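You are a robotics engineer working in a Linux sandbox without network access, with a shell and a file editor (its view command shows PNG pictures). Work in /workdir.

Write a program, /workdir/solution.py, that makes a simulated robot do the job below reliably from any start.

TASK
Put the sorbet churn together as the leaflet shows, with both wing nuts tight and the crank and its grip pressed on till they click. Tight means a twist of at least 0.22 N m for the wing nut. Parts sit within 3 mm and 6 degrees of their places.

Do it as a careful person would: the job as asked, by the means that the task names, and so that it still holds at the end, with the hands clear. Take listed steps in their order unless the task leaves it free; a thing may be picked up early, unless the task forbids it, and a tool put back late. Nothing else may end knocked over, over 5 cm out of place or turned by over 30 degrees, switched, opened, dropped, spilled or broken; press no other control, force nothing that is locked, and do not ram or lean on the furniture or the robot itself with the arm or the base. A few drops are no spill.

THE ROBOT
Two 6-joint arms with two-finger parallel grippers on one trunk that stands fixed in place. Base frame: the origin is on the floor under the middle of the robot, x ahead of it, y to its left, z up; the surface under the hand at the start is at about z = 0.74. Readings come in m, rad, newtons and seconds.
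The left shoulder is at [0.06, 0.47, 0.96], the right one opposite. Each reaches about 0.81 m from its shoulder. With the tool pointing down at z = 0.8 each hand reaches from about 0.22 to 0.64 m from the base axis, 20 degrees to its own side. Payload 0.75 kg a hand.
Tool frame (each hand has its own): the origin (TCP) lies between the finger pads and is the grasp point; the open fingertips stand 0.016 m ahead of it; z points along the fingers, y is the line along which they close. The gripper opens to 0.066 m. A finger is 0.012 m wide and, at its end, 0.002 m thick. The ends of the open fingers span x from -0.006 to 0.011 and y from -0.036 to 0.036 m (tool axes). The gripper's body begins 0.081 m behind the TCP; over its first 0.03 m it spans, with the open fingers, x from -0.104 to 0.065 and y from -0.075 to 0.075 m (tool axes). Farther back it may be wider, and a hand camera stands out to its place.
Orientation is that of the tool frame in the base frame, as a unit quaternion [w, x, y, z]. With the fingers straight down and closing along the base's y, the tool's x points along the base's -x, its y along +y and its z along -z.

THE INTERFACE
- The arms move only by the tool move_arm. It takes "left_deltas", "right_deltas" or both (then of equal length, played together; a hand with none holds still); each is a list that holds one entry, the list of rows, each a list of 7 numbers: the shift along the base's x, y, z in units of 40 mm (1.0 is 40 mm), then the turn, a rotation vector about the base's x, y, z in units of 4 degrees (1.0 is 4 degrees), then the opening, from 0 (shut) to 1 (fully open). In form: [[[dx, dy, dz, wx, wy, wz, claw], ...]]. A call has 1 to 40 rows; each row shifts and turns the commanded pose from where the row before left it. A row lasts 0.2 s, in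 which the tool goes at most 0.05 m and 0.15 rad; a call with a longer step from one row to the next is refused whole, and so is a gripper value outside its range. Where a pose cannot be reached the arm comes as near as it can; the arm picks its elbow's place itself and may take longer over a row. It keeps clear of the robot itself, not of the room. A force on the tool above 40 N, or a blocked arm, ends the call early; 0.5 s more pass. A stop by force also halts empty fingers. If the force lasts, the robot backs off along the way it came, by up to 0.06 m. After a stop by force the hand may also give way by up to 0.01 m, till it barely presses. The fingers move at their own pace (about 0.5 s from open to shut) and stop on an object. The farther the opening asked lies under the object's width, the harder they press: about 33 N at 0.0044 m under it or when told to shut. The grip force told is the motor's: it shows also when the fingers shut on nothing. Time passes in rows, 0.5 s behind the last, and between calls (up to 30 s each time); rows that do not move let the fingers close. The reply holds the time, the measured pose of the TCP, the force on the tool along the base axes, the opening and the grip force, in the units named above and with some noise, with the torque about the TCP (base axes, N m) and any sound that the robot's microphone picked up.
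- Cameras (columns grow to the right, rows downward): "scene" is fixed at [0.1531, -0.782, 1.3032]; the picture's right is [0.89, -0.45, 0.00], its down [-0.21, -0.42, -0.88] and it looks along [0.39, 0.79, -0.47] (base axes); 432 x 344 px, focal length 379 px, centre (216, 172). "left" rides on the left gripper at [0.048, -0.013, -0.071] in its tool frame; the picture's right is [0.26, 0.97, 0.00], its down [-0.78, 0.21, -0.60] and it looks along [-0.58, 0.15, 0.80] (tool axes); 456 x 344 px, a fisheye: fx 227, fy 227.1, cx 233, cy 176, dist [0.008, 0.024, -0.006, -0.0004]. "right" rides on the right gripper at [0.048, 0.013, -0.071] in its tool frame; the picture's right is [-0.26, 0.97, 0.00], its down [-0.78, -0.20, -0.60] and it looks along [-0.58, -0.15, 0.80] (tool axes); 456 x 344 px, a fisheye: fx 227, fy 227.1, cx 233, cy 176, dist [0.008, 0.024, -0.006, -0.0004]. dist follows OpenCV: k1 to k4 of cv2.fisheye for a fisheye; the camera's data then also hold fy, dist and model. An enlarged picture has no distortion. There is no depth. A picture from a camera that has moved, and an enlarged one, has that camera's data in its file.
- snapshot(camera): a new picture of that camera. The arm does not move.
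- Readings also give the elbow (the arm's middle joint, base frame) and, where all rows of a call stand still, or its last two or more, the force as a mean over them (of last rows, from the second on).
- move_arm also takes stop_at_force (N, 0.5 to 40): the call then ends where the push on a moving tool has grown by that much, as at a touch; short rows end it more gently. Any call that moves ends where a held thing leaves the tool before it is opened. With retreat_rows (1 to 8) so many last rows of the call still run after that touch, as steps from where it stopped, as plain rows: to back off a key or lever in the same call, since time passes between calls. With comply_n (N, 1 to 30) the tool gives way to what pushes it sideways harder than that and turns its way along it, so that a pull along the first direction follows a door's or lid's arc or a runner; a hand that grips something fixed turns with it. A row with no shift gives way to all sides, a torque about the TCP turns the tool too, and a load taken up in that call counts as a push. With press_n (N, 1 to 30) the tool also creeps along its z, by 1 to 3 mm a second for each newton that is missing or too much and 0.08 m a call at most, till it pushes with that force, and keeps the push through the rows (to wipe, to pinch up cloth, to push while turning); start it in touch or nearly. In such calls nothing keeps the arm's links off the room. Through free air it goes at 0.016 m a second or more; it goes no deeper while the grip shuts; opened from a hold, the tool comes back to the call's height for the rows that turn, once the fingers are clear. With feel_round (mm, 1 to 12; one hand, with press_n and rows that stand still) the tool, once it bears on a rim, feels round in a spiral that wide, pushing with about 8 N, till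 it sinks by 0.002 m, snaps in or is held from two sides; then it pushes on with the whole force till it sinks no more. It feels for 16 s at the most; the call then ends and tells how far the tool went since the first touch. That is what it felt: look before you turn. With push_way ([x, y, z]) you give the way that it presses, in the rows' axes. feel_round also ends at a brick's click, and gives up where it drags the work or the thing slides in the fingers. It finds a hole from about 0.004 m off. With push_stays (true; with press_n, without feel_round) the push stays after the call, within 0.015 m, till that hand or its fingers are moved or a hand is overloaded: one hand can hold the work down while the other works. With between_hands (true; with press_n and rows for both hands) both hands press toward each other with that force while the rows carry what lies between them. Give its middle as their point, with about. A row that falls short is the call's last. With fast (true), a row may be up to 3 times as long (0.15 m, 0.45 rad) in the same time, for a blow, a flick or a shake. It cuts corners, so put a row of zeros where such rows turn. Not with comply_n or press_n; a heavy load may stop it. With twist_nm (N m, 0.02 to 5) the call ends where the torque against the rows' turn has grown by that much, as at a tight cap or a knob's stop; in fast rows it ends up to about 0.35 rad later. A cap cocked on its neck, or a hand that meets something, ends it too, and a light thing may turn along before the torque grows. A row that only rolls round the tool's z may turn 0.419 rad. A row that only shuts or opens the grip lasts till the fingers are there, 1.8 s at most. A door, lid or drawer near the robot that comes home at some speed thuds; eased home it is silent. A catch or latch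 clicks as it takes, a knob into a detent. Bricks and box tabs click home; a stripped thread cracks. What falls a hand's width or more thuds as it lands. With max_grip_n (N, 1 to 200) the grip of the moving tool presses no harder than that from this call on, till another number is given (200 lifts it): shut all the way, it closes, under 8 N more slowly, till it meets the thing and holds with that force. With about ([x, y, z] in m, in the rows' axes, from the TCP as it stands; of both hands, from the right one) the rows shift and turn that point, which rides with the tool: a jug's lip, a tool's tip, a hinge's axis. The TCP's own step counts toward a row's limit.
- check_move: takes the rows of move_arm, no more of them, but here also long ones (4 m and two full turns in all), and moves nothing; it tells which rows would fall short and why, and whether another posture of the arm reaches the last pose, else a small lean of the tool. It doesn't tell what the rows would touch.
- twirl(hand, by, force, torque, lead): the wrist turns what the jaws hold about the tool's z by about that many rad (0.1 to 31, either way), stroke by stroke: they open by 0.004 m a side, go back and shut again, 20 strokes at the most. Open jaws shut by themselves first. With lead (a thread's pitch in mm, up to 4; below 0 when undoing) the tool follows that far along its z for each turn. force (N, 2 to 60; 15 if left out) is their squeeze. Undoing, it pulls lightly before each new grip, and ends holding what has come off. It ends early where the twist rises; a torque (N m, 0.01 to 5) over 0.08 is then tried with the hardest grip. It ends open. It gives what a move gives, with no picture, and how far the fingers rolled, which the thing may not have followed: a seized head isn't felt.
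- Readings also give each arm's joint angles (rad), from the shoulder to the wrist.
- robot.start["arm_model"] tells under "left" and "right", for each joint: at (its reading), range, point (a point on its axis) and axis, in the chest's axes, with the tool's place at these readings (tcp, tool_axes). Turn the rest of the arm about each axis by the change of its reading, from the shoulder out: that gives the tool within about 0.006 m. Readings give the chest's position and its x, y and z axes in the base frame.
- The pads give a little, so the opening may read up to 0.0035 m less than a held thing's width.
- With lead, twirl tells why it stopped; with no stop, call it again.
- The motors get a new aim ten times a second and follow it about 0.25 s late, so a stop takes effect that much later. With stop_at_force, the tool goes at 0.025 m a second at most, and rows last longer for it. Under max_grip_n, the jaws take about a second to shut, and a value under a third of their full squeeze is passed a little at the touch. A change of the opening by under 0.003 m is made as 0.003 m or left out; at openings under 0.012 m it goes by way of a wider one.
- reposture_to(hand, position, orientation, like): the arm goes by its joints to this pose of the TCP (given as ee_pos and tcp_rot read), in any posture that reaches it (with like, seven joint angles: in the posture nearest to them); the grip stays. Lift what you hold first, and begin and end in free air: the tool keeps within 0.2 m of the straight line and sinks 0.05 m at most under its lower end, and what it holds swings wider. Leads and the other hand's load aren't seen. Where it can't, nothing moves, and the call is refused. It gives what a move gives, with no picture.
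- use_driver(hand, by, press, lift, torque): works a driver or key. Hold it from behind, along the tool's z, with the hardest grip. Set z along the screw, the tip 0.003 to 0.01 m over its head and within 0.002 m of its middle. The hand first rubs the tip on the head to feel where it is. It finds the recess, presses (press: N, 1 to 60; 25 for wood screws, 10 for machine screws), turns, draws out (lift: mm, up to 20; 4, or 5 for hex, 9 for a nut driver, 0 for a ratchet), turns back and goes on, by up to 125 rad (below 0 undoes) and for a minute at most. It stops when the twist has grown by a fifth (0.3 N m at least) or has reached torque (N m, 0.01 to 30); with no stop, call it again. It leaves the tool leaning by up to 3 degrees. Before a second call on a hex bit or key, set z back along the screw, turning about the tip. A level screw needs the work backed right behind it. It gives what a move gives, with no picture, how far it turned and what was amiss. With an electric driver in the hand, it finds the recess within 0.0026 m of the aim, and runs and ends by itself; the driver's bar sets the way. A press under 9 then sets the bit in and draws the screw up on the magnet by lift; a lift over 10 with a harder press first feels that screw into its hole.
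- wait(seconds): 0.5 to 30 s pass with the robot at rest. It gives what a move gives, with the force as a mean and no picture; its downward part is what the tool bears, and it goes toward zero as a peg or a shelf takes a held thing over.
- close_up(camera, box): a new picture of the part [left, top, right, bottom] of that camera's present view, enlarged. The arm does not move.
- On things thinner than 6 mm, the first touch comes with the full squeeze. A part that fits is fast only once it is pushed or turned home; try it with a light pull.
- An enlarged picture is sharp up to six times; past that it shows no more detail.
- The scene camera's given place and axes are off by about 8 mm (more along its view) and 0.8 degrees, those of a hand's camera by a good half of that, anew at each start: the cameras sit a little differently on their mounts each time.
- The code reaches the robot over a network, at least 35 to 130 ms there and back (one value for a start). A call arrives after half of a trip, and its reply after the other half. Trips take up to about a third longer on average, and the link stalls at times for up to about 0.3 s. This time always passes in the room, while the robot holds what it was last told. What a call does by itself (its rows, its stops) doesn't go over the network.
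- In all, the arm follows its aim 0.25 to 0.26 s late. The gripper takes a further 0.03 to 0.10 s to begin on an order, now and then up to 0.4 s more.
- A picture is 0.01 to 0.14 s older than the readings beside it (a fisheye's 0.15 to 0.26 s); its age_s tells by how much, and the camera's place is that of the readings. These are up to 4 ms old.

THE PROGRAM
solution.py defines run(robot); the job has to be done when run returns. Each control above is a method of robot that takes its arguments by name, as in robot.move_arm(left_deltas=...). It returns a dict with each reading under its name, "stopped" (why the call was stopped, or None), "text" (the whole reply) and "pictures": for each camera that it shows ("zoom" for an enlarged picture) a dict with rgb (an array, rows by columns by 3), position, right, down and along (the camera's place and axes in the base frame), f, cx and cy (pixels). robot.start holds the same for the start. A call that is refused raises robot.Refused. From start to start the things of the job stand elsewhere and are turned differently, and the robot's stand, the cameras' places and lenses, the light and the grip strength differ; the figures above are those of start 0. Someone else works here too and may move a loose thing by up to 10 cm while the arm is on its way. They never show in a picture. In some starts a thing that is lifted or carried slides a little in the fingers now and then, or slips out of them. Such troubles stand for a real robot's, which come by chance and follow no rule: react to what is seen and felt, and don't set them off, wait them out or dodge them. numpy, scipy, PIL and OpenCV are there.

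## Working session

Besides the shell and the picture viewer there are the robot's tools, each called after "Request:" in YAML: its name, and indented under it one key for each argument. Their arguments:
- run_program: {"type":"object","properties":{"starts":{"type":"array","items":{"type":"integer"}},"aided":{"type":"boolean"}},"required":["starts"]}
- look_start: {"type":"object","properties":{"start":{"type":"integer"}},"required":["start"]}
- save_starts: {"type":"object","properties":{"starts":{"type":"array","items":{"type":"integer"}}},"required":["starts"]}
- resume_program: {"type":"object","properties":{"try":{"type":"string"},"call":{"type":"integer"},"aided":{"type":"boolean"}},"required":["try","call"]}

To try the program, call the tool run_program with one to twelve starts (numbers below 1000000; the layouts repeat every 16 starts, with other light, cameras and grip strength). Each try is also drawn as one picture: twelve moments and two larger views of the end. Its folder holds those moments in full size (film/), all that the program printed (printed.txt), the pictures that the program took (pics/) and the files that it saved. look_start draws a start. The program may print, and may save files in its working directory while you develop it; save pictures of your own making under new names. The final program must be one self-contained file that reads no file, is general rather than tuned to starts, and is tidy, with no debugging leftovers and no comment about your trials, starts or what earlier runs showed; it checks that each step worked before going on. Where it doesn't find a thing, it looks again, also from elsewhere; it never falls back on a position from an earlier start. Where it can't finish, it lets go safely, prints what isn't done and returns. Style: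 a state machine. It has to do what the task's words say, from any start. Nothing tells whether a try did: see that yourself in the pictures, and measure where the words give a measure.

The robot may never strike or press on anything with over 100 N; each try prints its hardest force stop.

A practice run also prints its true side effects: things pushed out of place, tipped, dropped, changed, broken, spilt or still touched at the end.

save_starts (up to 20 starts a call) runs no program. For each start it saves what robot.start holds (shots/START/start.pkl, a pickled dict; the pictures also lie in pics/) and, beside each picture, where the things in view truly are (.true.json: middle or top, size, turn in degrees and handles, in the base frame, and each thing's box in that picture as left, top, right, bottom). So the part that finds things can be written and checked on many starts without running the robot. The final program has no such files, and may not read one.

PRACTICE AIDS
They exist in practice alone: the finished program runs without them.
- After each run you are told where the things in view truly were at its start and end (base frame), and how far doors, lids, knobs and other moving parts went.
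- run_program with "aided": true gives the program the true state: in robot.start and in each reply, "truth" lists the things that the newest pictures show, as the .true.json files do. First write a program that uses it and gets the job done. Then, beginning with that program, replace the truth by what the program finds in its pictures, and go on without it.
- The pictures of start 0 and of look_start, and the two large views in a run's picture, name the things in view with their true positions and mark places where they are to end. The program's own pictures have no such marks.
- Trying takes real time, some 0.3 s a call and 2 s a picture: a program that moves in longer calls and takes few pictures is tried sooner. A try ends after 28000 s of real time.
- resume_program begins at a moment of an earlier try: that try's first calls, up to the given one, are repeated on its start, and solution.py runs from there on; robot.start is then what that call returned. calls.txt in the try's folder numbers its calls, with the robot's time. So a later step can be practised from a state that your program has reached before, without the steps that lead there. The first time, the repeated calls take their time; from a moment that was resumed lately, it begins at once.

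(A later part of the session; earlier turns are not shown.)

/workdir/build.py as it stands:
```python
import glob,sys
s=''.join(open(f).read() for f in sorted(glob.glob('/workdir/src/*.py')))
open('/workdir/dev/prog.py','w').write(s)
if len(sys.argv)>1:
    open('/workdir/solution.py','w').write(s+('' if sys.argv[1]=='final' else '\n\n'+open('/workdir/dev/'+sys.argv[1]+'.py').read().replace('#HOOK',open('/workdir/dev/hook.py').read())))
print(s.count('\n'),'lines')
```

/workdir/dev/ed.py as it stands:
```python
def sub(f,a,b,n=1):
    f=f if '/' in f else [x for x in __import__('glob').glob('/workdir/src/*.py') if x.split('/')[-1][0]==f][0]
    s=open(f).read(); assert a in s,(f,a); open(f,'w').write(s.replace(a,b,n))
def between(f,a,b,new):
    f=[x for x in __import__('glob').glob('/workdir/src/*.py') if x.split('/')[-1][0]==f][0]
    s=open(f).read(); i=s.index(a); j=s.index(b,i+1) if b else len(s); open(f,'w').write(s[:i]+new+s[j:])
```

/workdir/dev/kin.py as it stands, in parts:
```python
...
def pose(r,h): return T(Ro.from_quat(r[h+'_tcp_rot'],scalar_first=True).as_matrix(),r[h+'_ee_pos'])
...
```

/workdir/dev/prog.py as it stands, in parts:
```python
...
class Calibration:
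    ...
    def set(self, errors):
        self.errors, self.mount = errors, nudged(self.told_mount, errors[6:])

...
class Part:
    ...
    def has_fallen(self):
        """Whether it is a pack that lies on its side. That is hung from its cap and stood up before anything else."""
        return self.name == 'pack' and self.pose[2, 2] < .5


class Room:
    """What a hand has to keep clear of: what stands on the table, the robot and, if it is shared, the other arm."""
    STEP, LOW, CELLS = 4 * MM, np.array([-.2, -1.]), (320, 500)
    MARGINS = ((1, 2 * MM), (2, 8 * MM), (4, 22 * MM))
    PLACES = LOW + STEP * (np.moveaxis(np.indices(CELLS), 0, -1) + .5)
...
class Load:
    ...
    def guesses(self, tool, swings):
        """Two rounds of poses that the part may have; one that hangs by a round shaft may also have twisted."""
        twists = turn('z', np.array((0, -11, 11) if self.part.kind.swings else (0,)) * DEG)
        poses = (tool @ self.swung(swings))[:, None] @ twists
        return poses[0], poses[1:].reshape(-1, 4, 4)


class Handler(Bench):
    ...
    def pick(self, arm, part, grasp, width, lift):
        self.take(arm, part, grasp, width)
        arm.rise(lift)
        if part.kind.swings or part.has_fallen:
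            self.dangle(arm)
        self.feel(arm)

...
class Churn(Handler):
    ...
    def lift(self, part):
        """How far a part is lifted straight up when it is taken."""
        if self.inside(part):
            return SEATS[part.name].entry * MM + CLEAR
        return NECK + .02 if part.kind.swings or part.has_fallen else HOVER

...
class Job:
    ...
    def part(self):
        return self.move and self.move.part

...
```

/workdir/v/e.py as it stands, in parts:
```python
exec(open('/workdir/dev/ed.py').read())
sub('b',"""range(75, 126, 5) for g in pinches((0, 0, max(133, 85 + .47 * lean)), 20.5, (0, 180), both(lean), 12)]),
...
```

```bash
cd /workdir; python3 - <<'E'
exec(open('/workdir/dev/ed.py').read())
sub('e','''        return self.name == 'pack' and self.pose[2, 2] < .5
''','''        return self.name == 'pack' and self.pose[2, 2] < .5

    @property
    def hangs(self):
        """Whether it is left to swing upright in the fingers when it is lifted."""
        return self.kind.swings or self.has_fallen
''')
sub('g','if part.kind.swings or part.has_fallen:','if part.hangs:')
sub('h','NECK + .02 if part.kind.swings or part.has_fallen else','NECK + .02 if part.hangs else')
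sub('g','(0, -11, 11) if self.part.kind.swings else','(0, -11, 11) if self.part.hangs else')
E
grep -n "hangs" src/*.py; awk 'length>125{print FILENAME": "FNR": "length}' src/*.py; python3 build.py e3; python3 -c "
import ast,sys,re
s=open('/workdir/dev/prog.py').read();t=ast.parse(s)
import collections
names=collections.Counter(re.findall(r'[A-Za-z_]\w*',s))
defs=set()
for n in ast.walk(t):
    if isinstance(n,(ast.FunctionDef,ast.ClassDef)): defs.add(n.name)
    elif isinstance(n,ast.Name) and isinstance(n.ctx,ast.Store): defs.add(n.id)
    elif isinstance(n,ast.Attribute) and isinstance(n.ctx,ast.Store): defs.add(n.attr)
    elif isinstance(n,ast.arg): defs.add(n.arg)
print([d for d in defs if names[d]<2])
"; cp -r src src_051
```

```text
src/e_plan.py:61:    def hangs(self):
src/g_hands.py:24:        """Two rounds of poses that the part may have; one that hangs by a round shaft may also have twisted."""
src/g_hands.py:25:        twists = turn('z', np.array((0, -11, 11) if self.part.hangs else (0,)) * DEG)
src/g_hands.py:84:        if part.hangs:
src/h_churn.py:88:        return NECK + .02 if part.hangs else HOVER
src/b_shapes.py: 181: 126
src/b_shapes.py: 268: 128
src/c_vision.py: 13: 128
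src/c_vision.py: 180: 127
src/d_arm.py: 95: 127
src/e_plan.py: 29: 126
src/e_plan.py: 178: 127
src/g_hands.py: 273: 129
2476 lines
['run']
```

Request:
run_program:
  starts: [76,77,78,79,80,81,82,83,84,85,86,87]

```text
start 76: the program ran to its end; ended at 1752 s after 1259 calls; force stops 4, the hardest at 40 N; side effects: none; picture: runs/051_start76/film.png
truly, at the start (base frame, m): churn tub middle [0.448, 0.064, 0.839], turned -89.0 degrees; churn can middle [0.283, -0.183, 0.804], turned -13.0 degrees; cold pack middle [0.439, -0.291, 0.814], turned 174.0 degrees; cold pack middle [0.277, -0.005, 0.814], turned 167.0 degrees; cold pack middle [0.278, -0.272, 0.814], turned -1.0 degrees; cold pack middle [0.26, 0.145, 0.814], turned -121.0 degrees; dasher middle [0.439, 0.348, 0.747], turned -78.0 degrees; can lid middle [0.463, -0.149, 0.755], turned -17.0 degrees; churn bridge middle [0.38, 0.248, 0.749], turned 179.0 degrees; brass bush middle [0.329, -0.365, 0.751], turned 50.0 degrees; wing nut middle [0.543, -0.325, 0.751], turned -56.0 degrees; wing nut middle [0.25, -0.087, 0.751], turned -166.0 degrees; crank middle [0.424, -0.409, 0.751], turned -24.0 degrees; crank grip middle [0.534, -0.447, 0.753], turned -45.0 degrees
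truly, at the end (base frame, m): churn tub middle [0.367, -0.103, 0.839], turned -45.0 degrees; churn can middle [0.368, -0.102, 0.822], turned -12.0 degrees; cold pack middle [0.367, -0.039, 0.832], turned -180.0 degrees; cold pack middle [0.302, -0.102, 0.832], turned -91.0 degrees; cold pack middle [0.367, -0.165, 0.832], turned 0.0 degrees; cold pack middle [0.43, -0.102, 0.832], turned 91.0 degrees; dasher middle [0.367, -0.102, 0.861], turned -165.0 degrees; can lid middle [0.367, -0.102, 0.893], turned -17.0 degrees; churn bridge middle [0.367, -0.102, 0.921], turned -45.0 degrees; brass bush middle [0.366, -0.102, 0.925], turned 110.0 degrees; wing nut middle [0.447, -0.182, 0.935], turned 5.0 degrees; wing nut middle [0.288, -0.023, 0.935], turned -144.0 degrees; crank middle [0.521, -0.503, 0.751], turned -2.0 degrees; crank grip middle [0.446, -0.424, 0.753], turned 166.0 degrees; folded blue t-shirt middle [0.372, -0.61, 0.771], turned -92.0 degrees; folded blue t-shirt middle [0.379, -0.615, 0.75], turned -92.0 degrees
insert: the dasher does not go in
insert: the dasher does not go in
choose: no hand can move the crank
choose: no hand can move the crank
choose: no hand can move the crank
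choose: no hand can move the crank
choose: no hand can move the crank
choose: no hand can move the crank
choose: no hand can move the crank
choose: no hand can move the crank
Not fitted: crank, grip

start 77: the program ran to its end; ended at 1900 s after 1314 calls; force stops 0; side effects: none; picture: runs/051_start77/film.png
truly, at the start (base frame, m): churn tub middle [0.539, 0.152, 0.839], turned -84.0 degrees; churn can middle [0.379, -0.062, 0.804], turned 18.0 degrees; cold pack middle [0.617, -0.202, 0.814], turned 172.0 degrees; cold pack middle [0.354, 0.069, 0.814], turned 100.0 degrees; cold pack middle [0.378, -0.16, 0.814], turned 2.0 degrees; cold pack middle [0.374, 0.231, 0.814], turned 84.0 degrees; dasher middle [0.537, 0.477, 0.747], turned -113.0 degrees; can lid middle [0.618, -0.097, 0.755], turned 72.0 degrees; churn bridge middle [0.515, 0.346, 0.749], turned 179.0 degrees; brass bush middle [0.42, -0.239, 0.751], turned 167.0 degrees; wing nut middle [0.375, -0.308, 0.751], turned 99.0 degrees; wing nut middle [0.468, -0.334, 0.751], turned 179.0 degrees; crank middle [0.505, -0.263, 0.758], turned -84.0 degrees; crank grip middle [0.347, -0.245, 0.754], turned -152.0 degrees
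truly, at the end (base frame, m): churn tub middle [0.368, -0.073, 0.839], turned -49.0 degrees; churn can middle [0.368, -0.072, 0.822], turned 60.0 degrees; cold pack middle [0.432, -0.076, 0.832], turned 86.0 degrees; cold pack middle [0.305, -0.069, 0.832], turned -94.0 degrees; cold pack middle [0.363, -0.135, 0.832], turned -3.0 degrees; cold pack middle [0.373, -0.012, 0.832], turned 176.0 degrees; dasher middle [0.368, -0.073, 0.861], turned 131.0 degrees; can lid middle [0.369, -0.073, 0.893], turned 97.0 degrees; churn bridge middle [0.368, -0.073, 0.921], turned 131.0 degrees; brass bush middle [0.368, -0.073, 0.925], turned 162.0 degrees; wing nut middle [0.295, 0.012, 0.935], turned 99.0 degrees; wing nut middle [0.442, -0.157, 0.935], turned -167.0 degrees; crank middle [0.341, -0.095, 0.962], turned -50.0 degrees; crank grip middle [0.313, -0.12, 0.981], turned -117.0 degrees
insert: the nut does not sit in the fingers as it should
The churn is put together.

start 78: the program ran to its end; ended at 1530 s after 1129 calls; force stops 1, the hardest at 40 N; side effects: none; picture: runs/051_start78/film.png
truly, at the start (base frame, m): churn tub middle [0.465, 0.032, 0.839], turned -99.0 degrees; churn can middle [0.272, -0.176, 0.804], turned 6.0 degrees; cold pack middle [0.408, -0.199, 0.814], turned -121.0 degrees; cold pack middle [0.266, -0.07, 0.814], turned -19.0 degrees; cold pack middle [0.28, -0.27, 0.814], turned 0.0 degrees; cold pack middle [0.267, 0.111, 0.814], turned 46.0 degrees; dasher middle [0.428, 0.373, 0.747], turned -63.0 degrees; can lid middle [0.531, -0.263, 0.755], turned 7.0 degrees; churn bridge middle [0.329, 0.244, 0.749], turned 180.0 degrees; brass bush middle [0.289, -0.399, 0.751], turned -90.0 degrees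; wing nut middle [0.312, -0.343, 0.751], turned -7.0 degrees; wing nut middle [0.401, -0.444, 0.751], turned 105.0 degrees; crank middle [0.495, -0.41, 0.751], turned 15.0 degrees; crank grip middle [0.221, -0.349, 0.753], turned -178.0 degrees; sorbet churn leaflet middle [0.709, -0.217, 0.873], turned -93.0 degrees
truly, at the end (base frame, m): churn tub middle [0.379, -0.093, 0.839], turned -42.0 degrees; churn can middle [0.38, -0.092, 0.822], turned 20.0 degrees; cold pack middle [0.319, -0.096, 0.832], turned -87.0 degrees; cold pack middle [0.375, -0.032, 0.832], turned -177.0 degrees; cold pack middle [0.382, -0.154, 0.832], turned 4.0 degrees; cold pack middle [0.441, -0.09, 0.832], turned 94.0 degrees; dasher middle [0.38, -0.093, 0.861], turned -39.0 degrees; can lid middle [0.38, -0.093, 0.893], turned 10.0 degrees; churn bridge middle [0.38, -0.093, 0.921], turned -41.0 degrees; brass bush middle [0.38, -0.093, 0.925], turned -146.0 degrees; wing nut middle [0.296, -0.019, 0.935], turned 9.0 degrees; wing nut middle [0.463, -0.167, 0.935], turned -171.0 degrees; crank middle [0.356, -0.12, 0.962], turned -42.0 degrees; crank grip middle [0.331, -0.148, 0.981], turned -110.0 degrees; folded blue t-shirt middle [0.38, -0.606, 0.771], turned -89.0 degrees; folded blue t-shirt middle [0.38, -0.614, 0.75], turned -92.0 degrees
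The churn is put together.

start 79: the program ran to its end; ended at 1673 s after 1233 calls; force stops 0; side effects: none; picture: runs/051_start79/film.png
truly, at the start (base frame, m): churn tub middle [0.464, -0.052, 0.839], turned 2.0 degrees; churn can middle [0.287, -0.224, 0.804], turned -5.0 degrees; cold pack middle [0.403, -0.321, 0.814], turned 169.0 degrees; cold pack middle [0.232, -0.078, 0.814], turned -75.0 degrees; cold pack middle [0.272, -0.328, 0.814], turned -15.0 degrees; cold pack middle [0.228, 0.101, 0.814], turned -100.0 degrees; dasher middle [0.374, 0.243, 0.747], turned -99.0 degrees; can lid middle [0.526, -0.311, 0.755], turned -92.0 degrees; churn bridge middle [0.427, 0.1, 0.749], turned -1.0 degrees; brass bush middle [0.555, -0.491, 0.751], turned -95.0 degrees; wing nut middle [0.346, -0.471, 0.751], turned 132.0 degrees; wing nut middle [0.271, -0.485, 0.751], turned 108.0 degrees; crank middle [0.469, -0.446, 0.751], turned 55.0 degrees; crank grip middle [0.227, -0.414, 0.753], turned -140.0 degrees; folded blue t-shirt middle [0.381, -0.655, 0.771], turned -89.0 degrees; folded blue t-shirt middle [0.38, -0.663, 0.75], turned -91.0 degrees
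truly, at the end (base frame, m): churn tub middle [0.382, -0.094, 0.839], turned -41.0 degrees; churn can middle [0.383, -0.094, 0.822], turned -15.0 degrees; cold pack middle [0.376, -0.032, 0.832], turned -176.0 degrees; cold pack middle [0.321, -0.1, 0.832], turned -86.0 degrees; cold pack middle [0.386, -0.156, 0.832], turned 4.0 degrees; cold pack middle [0.445, -0.09, 0.832], turned 93.0 degrees; dasher middle [0.382, -0.095, 0.861], turned -42.0 degrees; can lid middle [0.383, -0.095, 0.893], turned -60.0 degrees; churn bridge middle [0.382, -0.095, 0.921], turned -41.0 degrees; brass bush middle [0.382, -0.096, 0.925], turned -75.0 degrees; wing nut middle [0.467, -0.168, 0.935], turned -173.0 degrees; wing nut middle [0.297, -0.021, 0.935], turned -130.0 degrees; crank middle [0.359, -0.122, 0.962], turned -41.0 degrees; crank grip middle [0.334, -0.151, 0.981], turned -177.0 degrees; folded blue t-shirt middle [0.381, -0.655, 0.771], turned -89.0 degrees; folded blue t-shirt middle [0.38, -0.663, 0.75], turned -91.0 degrees
The churn is put together.

start 80: the program ran to its end; ended at 1812 s after 1295 calls; force stops 6, the hardest at 40 N; side effects: none; picture: runs/051_start80/film.png
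truly, at the start (base frame, m): churn tub middle [0.607, 0.059, 0.839], turned -90.0 degrees; churn can middle [0.418, -0.118, 0.804], turned -3.0 degrees; cold pack middle [0.686, -0.181, 0.814], turned 107.0 degrees; cold pack middle [0.411, 0.018, 0.814], turned -108.0 degrees; cold pack middle [0.439, -0.211, 0.814], turned 5.0 degrees; cold pack middle [0.42, 0.164, 0.814], turned -138.0 degrees; dasher middle [0.588, 0.401, 0.747], turned -90.0 degrees; can lid middle [0.563, -0.135, 0.755], turned -84.0 degrees; churn bridge middle [0.532, 0.281, 0.749], turned -178.0 degrees; brass bush middle [0.583, -0.392, 0.751], turned -132.0 degrees; wing nut middle [0.672, -0.356, 0.751], turned -75.0 degrees; wing nut middle [0.38, -0.322, 0.751], turned 75.0 degrees; crank middle [0.584, -0.261, 0.751], turned -126.0 degrees; crank grip middle [0.472, -0.304, 0.754], turned -129.0 degrees
truly, at the end (base frame, m): churn tub middle [0.432, -0.111, 0.839], turned -46.0 degrees; churn can middle [0.433, -0.111, 0.822], turned 55.0 degrees; cold pack middle [0.494, -0.113, 0.832], turned 89.0 degrees; cold pack middle [0.371, -0.11, 0.832], turned -92.0 degrees; cold pack middle [0.431, -0.174, 0.832], turned -1.0 degrees; cold pack middle [0.435, -0.048, 0.832], turned 180.0 degrees; dasher middle [0.433, -0.112, 0.861], turned -48.0 degrees; can lid middle [0.433, -0.112, 0.893], turned -32.0 degrees; churn bridge middle [0.432, -0.112, 0.921], turned 134.0 degrees; brass bush middle [0.432, -0.112, 0.925], turned -75.0 degrees; wing nut middle [0.354, -0.031, 0.935], turned 110.0 degrees; wing nut middle [0.511, -0.192, 0.935], turned 126.0 degrees; crank middle [0.407, -0.136, 0.962], turned -46.0 degrees; crank grip middle [0.38, -0.162, 0.981], turned -118.0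 degrees
set_down: the grip is not where it was
The churn is put together.

start 81: the program ran to its end; ended at 1895 s after 1340 calls; force stops 0; side effects: none; picture: runs/051_start81/film.png
truly, at the start (base frame, m): churn tub middle [0.615, 0.096, 0.839], turned -97.0 degrees; churn can middle [0.433, -0.121, 0.804], turned -3.0 degrees; cold pack middle [0.682, -0.253, 0.814], turned 9.0 degrees; cold pack middle [0.44, -0.005, 0.814], turned -134.0 degrees; cold pack middle [0.43, -0.22, 0.814], turned -15.0 degrees; cold pack middle [0.42, 0.134, 0.814], turned -41.0 degrees; dasher middle [0.595, 0.427, 0.747], turned -73.0 degrees; can lid middle [0.599, -0.126, 0.755], turned -145.0 degrees; churn bridge middle [0.511, 0.298, 0.749], turned -177.0 degrees; brass bush middle [0.459, -0.293, 0.751], turned -2.0 degrees; wing nut middle [0.693, -0.382, 0.751], turned -94.0 degrees; wing nut middle [0.389, -0.336, 0.751], turned -79.0 degrees; crank middle [0.544, -0.301, 0.758], turned -90.0 degrees; crank grip middle [0.608, -0.38, 0.753], turned -95.0 degrees; folded blue t-shirt middle [0.531, -0.555, 0.771], turned -89.0 degrees; folded blue t-shirt middle [0.53, -0.563, 0.75], turned -91.0 degrees
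truly, at the end (base frame, m): churn tub middle [0.425, -0.11, 0.839], turned -57.0 degrees; churn can middle [0.425, -0.111, 0.822], turned -70.0 degrees; cold pack middle [0.485, -0.122, 0.832], turned 77.0 degrees; cold pack middle [0.364, -0.098, 0.832], turned -101.0 degrees; cold pack middle [0.411, -0.173, 0.832], turned -12.0 degrees; cold pack middle [0.437, -0.047, 0.832], turned 169.0 degrees; dasher middle [0.425, -0.11, 0.861], turned -59.0 degrees; can lid middle [0.425, -0.11, 0.893], turned -29.0 degrees; churn bridge middle [0.424, -0.11, 0.921], turned 123.0 degrees; brass bush middle [0.424, -0.11, 0.925], turned -1.0 degrees; wing nut middle [0.486, -0.204, 0.935], turned 111.0 degrees; wing nut middle [0.363, -0.016, 0.935], turned -130.0 degrees; crank middle [0.394, -0.128, 0.962], turned -58.0 degrees; crank grip middle [0.361, -0.148, 0.981], turned -90.0 degrees
pick: the can has slipped out of the fingers
insert: the pack cannot be brought to its place as it is held
pick: the pack has slipped out of the fingers
screw: the nut is not where it was
The churn is put together.

start 82: the program ran to its end; ended at 1618 s after 1202 calls; force stops 0; side effects: none; picture: runs/051_start82/film.png
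truly, at the start (base frame, m): churn tub middle [0.518, 0.066, 0.839], turned -89.0 degrees; churn can middle [0.293, -0.095, 0.804], turned -162.0 degrees; cold pack middle [0.462, -0.13, 0.814], turned 93.0 degrees; cold pack middle [0.297, 0.035, 0.814], turned -94.0 degrees; cold pack middle [0.299, -0.192, 0.814], turned -5.0 degrees; cold pack middle [0.325, 0.171, 0.814], turned 135.0 degrees; dasher middle [0.511, 0.399, 0.747], turned -78.0 degrees; can lid middle [0.563, -0.179, 0.755], turned -173.0 degrees; churn bridge middle [0.482, 0.287, 0.749], turned -177.0 degrees; brass bush middle [0.361, -0.305, 0.751], turned -2.0 degrees; wing nut middle [0.487, -0.384, 0.751], turned -166.0 degrees; wing nut middle [0.551, -0.277, 0.751], turned 4.0 degrees; crank middle [0.478, -0.333, 0.751], turned 179.0 degrees; crank grip middle [0.618, -0.351, 0.754], turned -83.0 degrees; folded blue t-shirt middle [0.431, -0.555, 0.771], turned -89.0 degrees; folded blue t-shirt middle [0.43, -0.563, 0.75], turned -91.0 degrees
truly, at the end (base frame, m): churn tub middle [0.371, -0.083, 0.839], turned -35.0 degrees; churn can middle [0.372, -0.083, 0.822], turned -167.0 degrees; cold pack middle [0.433, -0.072, 0.832], turned 100.0 degrees; cold pack middle [0.311, -0.095, 0.832], turned -80.0 degrees; cold pack middle [0.383, -0.144, 0.832], turned 10.0 degrees; cold pack middle [0.359, -0.023, 0.832], turned -169.0 degrees; dasher middle [0.371, -0.084, 0.861], turned 142.0 degrees; can lid middle [0.371, -0.083, 0.893], turned -131.0 degrees; churn bridge middle [0.371, -0.084, 0.921], turned 145.0 degrees; brass bush middle [0.371, -0.084, 0.925], turned -22.0 degrees; wing nut middle [0.279, -0.019, 0.935], turned -132.0 degrees; wing nut middle [0.463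, -0.146, 0.935], turned 27.0 degrees; crank middle [0.351, -0.113, 0.962], turned -35.0 degrees; crank grip middle [0.329, -0.144, 0.981], turned -52.0 degrees
The churn is put together.

start 83: the program ran to its end; ended at 1527 s after 1110 calls; force stops 0; side effects: none; picture: runs/051_start83/film.png
truly, at the start (base frame, m): churn tub middle [0.568, -0.032, 0.839], turned -86.0 degrees; churn can middle [0.388, -0.216, 0.804], turned -6.0 degrees; cold pack middle [0.552, -0.325, 0.814], turned 178.0 degrees; cold pack middle [0.378, -0.097, 0.814], turned 71.0 degrees; cold pack middle [0.386, -0.326, 0.814], turned 16.0 degrees; cold pack middle [0.338, 0.14, 0.814], turned -104.0 degrees; dasher middle [0.564, 0.314, 0.747], turned -117.0 degrees; can lid middle [0.555, -0.235, 0.755], turned -86.0 degrees; churn bridge middle [0.531, 0.186, 0.749], turned -179.0 degrees; brass bush middle [0.68, -0.354, 0.751], turned 119.0 degrees; wing nut middle [0.365, -0.422, 0.751], turned -112.0 degrees; wing nut middle [0.466, -0.48, 0.751], turned 33.0 degrees; crank middle [0.584, -0.411, 0.751], turned -28.0 degrees; crank grip middle [0.704, -0.425, 0.754], turned -11.0 degrees
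truly, at the end (base frame, m): churn tub middle [0.377, -0.094, 0.839], turned -42.0 degrees; churn can middle [0.377, -0.093, 0.822], turned -19.0 degrees; cold pack middle [0.314, -0.097, 0.832], turned -87.0 degrees; cold pack middle [0.379, -0.155, 0.832], turned 3.0 degrees; cold pack middle [0.438, -0.091, 0.832], turned 94.0 degrees; cold pack middle [0.373, -0.033, 0.832], turned -177.0 degrees; dasher middle [0.377, -0.094, 0.861], turned -42.0 degrees; can lid middle [0.377, -0.093, 0.893], turned -66.0 degrees; churn bridge middle [0.378, -0.094, 0.921], turned 138.0 degrees; brass bush middle [0.377, -0.094, 0.925], turned -146.0 degrees; wing nut middle [0.294, -0.019, 0.935], turned 166.0 degrees; wing nut middle [0.46, -0.169, 0.935], turned 7.0 degrees; crank middle [0.353, -0.119, 0.962], turned -44.0 degrees; crank grip middle [0.327, -0.147, 0.981], turned -25.0 degrees
The churn is put together.

start 84: the program ran to its end; ended at 1896 s after 1362 calls; force stops 7, the hardest at 40 N; side effects: none; picture: runs/051_start84/film.png
truly, at the start (base frame, m): churn tub middle [0.496, 0.068, 0.839], turned -83.0 degrees; churn can middle [0.303, -0.089, 0.804], turned 176.0 degrees; cold pack middle [0.415, -0.243, 0.814], turned 176.0 degrees; cold pack middle [0.325, 0.057, 0.814], turned -86.0 degrees; cold pack middle [0.527, -0.374, 0.814], turned -176.0 degrees; cold pack middle [0.297, 0.215, 0.814], turned 86.0 degrees; dasher middle [0.493, 0.347, 0.747], turned -79.0 degrees; can lid middle [0.493, -0.139, 0.755], turned -90.0 degrees; churn bridge middle [0.516, 0.245, 0.749], turned -179.0 degrees; brass bush middle [0.382, -0.369, 0.751], turned -75.0 degrees; wing nut middle [0.294, -0.171, 0.751], turned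 8.0 degrees; wing nut middle [0.313, -0.259, 0.751], turned -74.0 degrees; crank middle [0.513, -0.321, 0.758], turned -88.0 degrees; crank grip middle [0.294, -0.334, 0.754], turned -5.0 degrees
truly, at the end (base frame, m): churn tub middle [0.384, -0.094, 0.839], turned -41.0 degrees; churn can middle [0.384, -0.093, 0.822], turned 147.0 degrees; cold pack middle [0.321, -0.098, 0.832], turned -85.0 degrees; cold pack middle [0.379, -0.031, 0.832], turned -176.0 degrees; cold pack middle [0.388, -0.157, 0.832], turned 5.0 degrees; cold pack middle [0.445, -0.088, 0.832], turned 95.0 degrees; dasher middle [0.383, -0.094, 0.861], turned 137.0 degrees; can lid middle [0.383, -0.094, 0.893], turned -91.0 degrees; churn bridge middle [0.383, -0.094, 0.921], turned 139.0 degrees; brass bush middle [0.383, -0.094, 0.925], turned -9.0 degrees; wing nut middle [0.299, -0.021, 0.935], turned 146.0 degrees; wing nut middle [0.468, -0.167, 0.935], turned 7.0 degrees; crank middle [0.359, -0.12, 0.962], turned -43.0 degrees; crank grip middle [0.333, -0.148, 0.981], turned -16.0 degrees; folded blue t-shirt middle [0.431, -0.555, 0.771], turned -89.0 degrees
insert: the pack has slipped out of the fingers
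pick: the fingers did not get the grip
The churn is put together.

start 85: the program ran to its end; ended at 1772 s after 1290 calls; force stops 2, the hardest at 40 N; side effects: none; picture: runs/051_start85/film.png
truly, at the start (base frame, m): churn tub middle [0.613, 0.041, 0.839], turned -70.0 degrees; churn can middle [0.41, -0.144, 0.804], turned 168.0 degrees; cold pack middle [0.57, -0.29, 0.814], turned -180.0 degrees; cold pack middle [0.394, -0.026, 0.814], turned -89.0 degrees; cold pack middle [0.43, -0.27, 0.814], turned 0.0 degrees; cold pack middle [0.442, 0.118, 0.814], turned -92.0 degrees; dasher middle [0.614, 0.376, 0.747], turned -107.0 degrees; can lid middle [0.688, -0.192, 0.755], turned -59.0 degrees; churn bridge middle [0.526, 0.233, 0.749], turned 179.0 degrees; brass bush middle [0.582, -0.435, 0.751], turned -101.0 degrees; wing nut middle [0.771, -0.319, 0.751], turned -172.0 degrees; wing nut middle [0.503, -0.437, 0.751], turned -111.0 degrees; crank middle [0.569, -0.358, 0.758], turned -96.0 degrees; crank grip middle [0.395, -0.379, 0.753], turned 169.0 degrees
truly, at the end (base frame, m): churn tub middle [0.432, -0.095, 0.839], turned -44.0 degrees; churn can middle [0.433, -0.094, 0.822], turned 137.0 degrees; cold pack middle [0.371, -0.096, 0.832], turned -90.0 degrees; cold pack middle [0.433, -0.159, 0.832], turned 1.0 degrees; cold pack middle [0.495, -0.094, 0.832], turned 90.0 degrees; dasher middle [0.432, -0.095, 0.861], turned 135.0 degrees; can lid middle [0.432, -0.095, 0.893], turned -73.0 degrees; churn bridge middle [0.432, -0.096, 0.921], turned 136.0 degrees; brass bush middle [0.432, -0.095, 0.925], turned -135.0 degrees; wing nut middle [0.512, -0.173, 0.935], turned 63.0 degrees; wing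 nut middle [0.353, -0.016, 0.935], turned -39.0 degrees; crank middle [0.407, -0.12, 0.962], turned -45.0 degrees; crank grip middle [0.38, -0.147, 0.981], turned -81.0 degrees
insert: the nut does not sit in the fingers as it should
insert: the nut does not sit in the fingers as it should
insert: the nut does not sit in the fingers as it should
The churn is put together.

start 86: the program ran to its end; ended at 1588 s after 1159 calls; force stops 0; side effects: none; picture: runs/051_start86/film.png
truly, at the start (base frame, m): churn tub middle [0.498, 0.036, 0.839], turned -103.0 degrees; churn can middle [0.34, -0.17, 0.804], turned 0.0 degrees; cold pack middle [0.47, -0.29, 0.814], turned 180.0 degrees; cold pack middle [0.302, -0.069, 0.814], turned -154.0 degrees; cold pack middle [0.327, -0.262, 0.814], turned -9.0 degrees; cold pack middle [0.295, 0.113, 0.814], turned 102.0 degrees; dasher middle [0.523, 0.374, 0.747], turned -98.0 degrees; can lid middle [0.479, -0.187, 0.755], turned -28.0 degrees; churn bridge middle [0.481, 0.241, 0.749], turned 180.0 degrees; brass bush middle [0.301, -0.321, 0.751], turned -84.0 degrees; wing nut middle [0.349, -0.441, 0.751], turned -51.0 degrees; wing nut middle [0.364, -0.361, 0.751], turned -131.0 degrees; crank middle [0.464, -0.374, 0.758], turned -79.0 degrees; crank grip middle [0.548, -0.374, 0.753], turned 156.0 degrees
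truly, at the end (base frame, m): churn tub middle [0.374, -0.098, 0.839], turned -42.0 degrees; churn can middle [0.375, -0.098, 0.822], turned -27.0 degrees; cold pack middle [0.371, -0.035, 0.832], turned -177.0 degrees; cold pack middle [0.313, -0.101, 0.832], turned -87.0 degrees; cold pack middle [0.378, -0.16, 0.832], turned 3.0 degrees; cold pack middle [0.437, -0.094, 0.832], turned 92.0 degrees; dasher middle [0.374, -0.099, 0.861], turned 140.0 degrees; can lid middle [0.375, -0.099, 0.893], turned 59.0 degrees; churn bridge middle [0.374, -0.099, 0.921], turned 138.0 degrees; brass bush middle [0.374, -0.1, 0.925], turned -97.0 degrees; wing nut middle [0.291, -0.023, 0.935], turned 49.0 degrees; wing nut middle [0.457, -0.173, 0.935], turned -174.0 degrees; crank middle [0.35, -0.126, 0.962], turned -42.0 degrees; crank grip middle [0.325, -0.154, 0.98], turned -76.0 degrees; folded blue t-shirt middle [0.431, -0.605, 0.771], turned -89.0 degrees
pick: the lid is not where it was
The churn is put together.

start 87: the program ran to its end; ended at 1644 s after 1238 calls; force stops 1, the hardest at 40 N; side effects: none; picture: runs/051_start87/film.png
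truly, at the start (base frame, m): churn tub middle [0.508, -0.069, 0.839], turned -6.0 degrees; churn can middle [0.317, -0.273, 0.804], turned -10.0 degrees; cold pack middle [0.597, -0.285, 0.814], turned 51.0 degrees; cold pack middle [0.301, -0.111, 0.814], turned -162.0 degrees; cold pack middle [0.324, -0.369, 0.814], turned -1.0 degrees; cold pack middle [0.323, 0.038, 0.814], turned -85.0 degrees; dasher middle [0.471, 0.275, 0.747], turned -80.0 degrees; can lid middle [0.464, -0.302, 0.755], turned -106.0 degrees; churn bridge middle [0.489, 0.139, 0.749], turned 175.0 degrees; brass bush middle [0.594, -0.509, 0.751], turned 5.0 degrees; wing nut middle [0.378, -0.538, 0.751], turned -123.0 degrees; wing nut middle [0.297, -0.542, 0.751], turned 128.0 degrees; crank middle [0.464, -0.436, 0.751], turned -121.0 degrees; crank grip middle [0.282, -0.44, 0.753], turned 164.0 degrees; folded blue t-shirt middle [0.431, -0.705, 0.771], turned -89.0 degrees; folded blue t-shirt middle [0.43, -0.713, 0.75], turned -91.0 degrees
truly, at the end (base frame, m): churn tub middle [0.363, -0.077, 0.839], turned -38.0 degrees; churn can middle [0.362, -0.077, 0.822], turned 25.0 degrees; cold pack middle [0.424, -0.07, 0.832], turned 97.0 degrees; cold pack middle [0.354, -0.016, 0.832], turned -174.0 degrees; cold pack middle [0.37, -0.139, 0.832], turned 7.0 degrees; cold pack middle [0.302, -0.084, 0.832], turned -83.0 degrees; dasher middle [0.363, -0.077, 0.861], turned -40.0 degrees; can lid middle [0.362, -0.077, 0.893], turned -54.0 degrees; churn bridge middle [0.363, -0.077, 0.921], turned 142.0 degrees; brass bush middle [0.363, -0.077, 0.925], turned 5.0 degrees; wing nut middle [0.451, -0.146, 0.935], turned -157.0 degrees; wing nut middle [0.275, -0.008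, 0.935], turned -124.0 degrees; crank middle [0.34, -0.104, 0.962], turned -40.0 degrees; crank grip middle [0.316, -0.133, 0.981], turned -125.0 degrees; folded blue t-shirt middle [0.431, -0.705, 0.771], turned -89.0 degrees
pick: the crank has slipped out of the fingers
The churn is put together.
```

```bash
cd /workdir; grep -n "^==\|TROUBLE" runs/051_start76/log.txt | grep -v "choose #\|let_go\|check #" | cut -c1-200
```

```text
1:== survey #0 cpu1
286:== draw_tub #117 cpu82
287:== pick can right cost3.0 lean0/0 [ 285.5 -182.7]->[ 362. -462.] #117 cpu84
302:== set_down #128 cpu84
316:== draw_tub #138 cpu85
317:== pick lid right cost3.0 lean0/0 [ 465.1 -147.9]->[ 594. -558.] #138 cpu85
332:== set_down #149 cpu86
346:== draw_tub #159 cpu87
347:== pick pack right cost2.8 lean0/0 [279.4   1.4]->[ 466.  -337.3] #159 cpu91
362:== set_down #170 cpu92
376:== draw_tub #180 cpu93
377:== pick nut right cost2.8 lean0/0 [251.1 -86. ]->[ 546. -614.] #180 cpu94
392:== set_down #191 cpu95
406:== draw_tub #201 cpu96
513:== pick can right cost0.0 lean0/0 [ 362.3 -462.2]->[368.2 -99.2] #256 cpu100
530:== insert #267 cpu100
598:== pick pack right cost0.0 lean0/0 [ 281.1 -278.1]->[ 370.1 -167.2] #305 cpu104
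615:== insert #316 cpu104
667:== adjust #345 cpu108
709:== pick pack right cost0.0 lean0/0 [ 465.7 -338.4]->[ 300.2 -101.1] #367 cpu110
726:== insert #378 cpu110
788:== adjust #413 cpu115
827:== pick pack right cost0.7 lean20/20 [ 442.2 -284.3]->[366.3 -31.2] #435 cpu116
846:== insert #447 cpu117
919:== pick pack left cost3.5 lean0/0 [255.5 148. ]->[282.   30.7] #487 cpu125
939:== set_down #500 cpu125
955:== pick pack right cost0.7 lean20/20 [282.   31.1]->[436.2 -97.3] #510 cpu126
973:== insert #522 cpu126
1035:== adjust #557 cpu131
1089:== adjust #587 cpu133
1138:== pick dasher left cost2.3 lean1/90 [535.4 371.3]->[368.4 -98.5] #614 cpu134
1215:== insert #636 cpu137
1312:  TROUBLE insert the dasher does not go in
1313:== recover #682 cpu143
1364:== insert #686 cpu146
1451:  TROUBLE insert the dasher does not go in
1452:== recover #722 cpu150
1501:== insert #725 cpu153
1592:== pick lid right cost0.0 lean0/0 [ 592.1 -555.5]->[368.4 -98.5] #767 cpu158
1609:== insert #778 cpu158
1669:== pick bridge left cost2.0 lean30/30 [381.3 249.3]->[368.2 -99.2] #804 cpu164
1690:== insert #817 cpu164
1787:== pick bush right cost0.1 lean0/0 [ 332.2 -364.3]->[368.5 -98.9] #872 cpu172
1808:== insert #886 cpu173
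1862:== pick nut right cost0.0 lean0/0 [ 545.  -614.4]->[286.9 -22.2] #913 cpu179
1883:== insert #926 cpu179
1916:== screw #945 cpu183
2099:== pick nut right cost0.0 lean0/0 [ 545.2 -323.8]->[ 450.  -175.8] #1063 cpu193
2116:== insert #1074 cpu194
2144:== screw #1091 cpu196
2312:== pick crank right cost9.3 lean0/0 [ 403.  -378.9]->[ 487.7 -484.5] #1212 cpu220
2329:== set_down #1223 cpu220
2345:== pick grip right cost6.1 lean3/4 [ 561.4 -432.1]->[ 436.4 -445.6] #1233 cpu228
2366:== set_down #1246 cpu229
2382:  TROUBLE choose no hand can move the crank
2383:== recover #1256 cpu229
2387:  TROUBLE choose no hand can move the crank
2388:== recover #1257 cpu229
2390:  TROUBLE choose no hand can move the crank
2391:== recover #1257 cpu229
2393:  TROUBLE choose no hand can move the crank
2394:== recover #1257 cpu229
2396:  TROUBLE choose no hand can move the crank
2397:== recover #1257 cpu230
2399:  TROUBLE choose no hand can move the crank
2400:== recover #1257 cpu230
2402:  TROUBLE choose no hand can move the crank
2403:== recover #1257 cpu230
2405:  TROUBLE choose no hand can move the crank
2406:== finish #1257 cpu230
```

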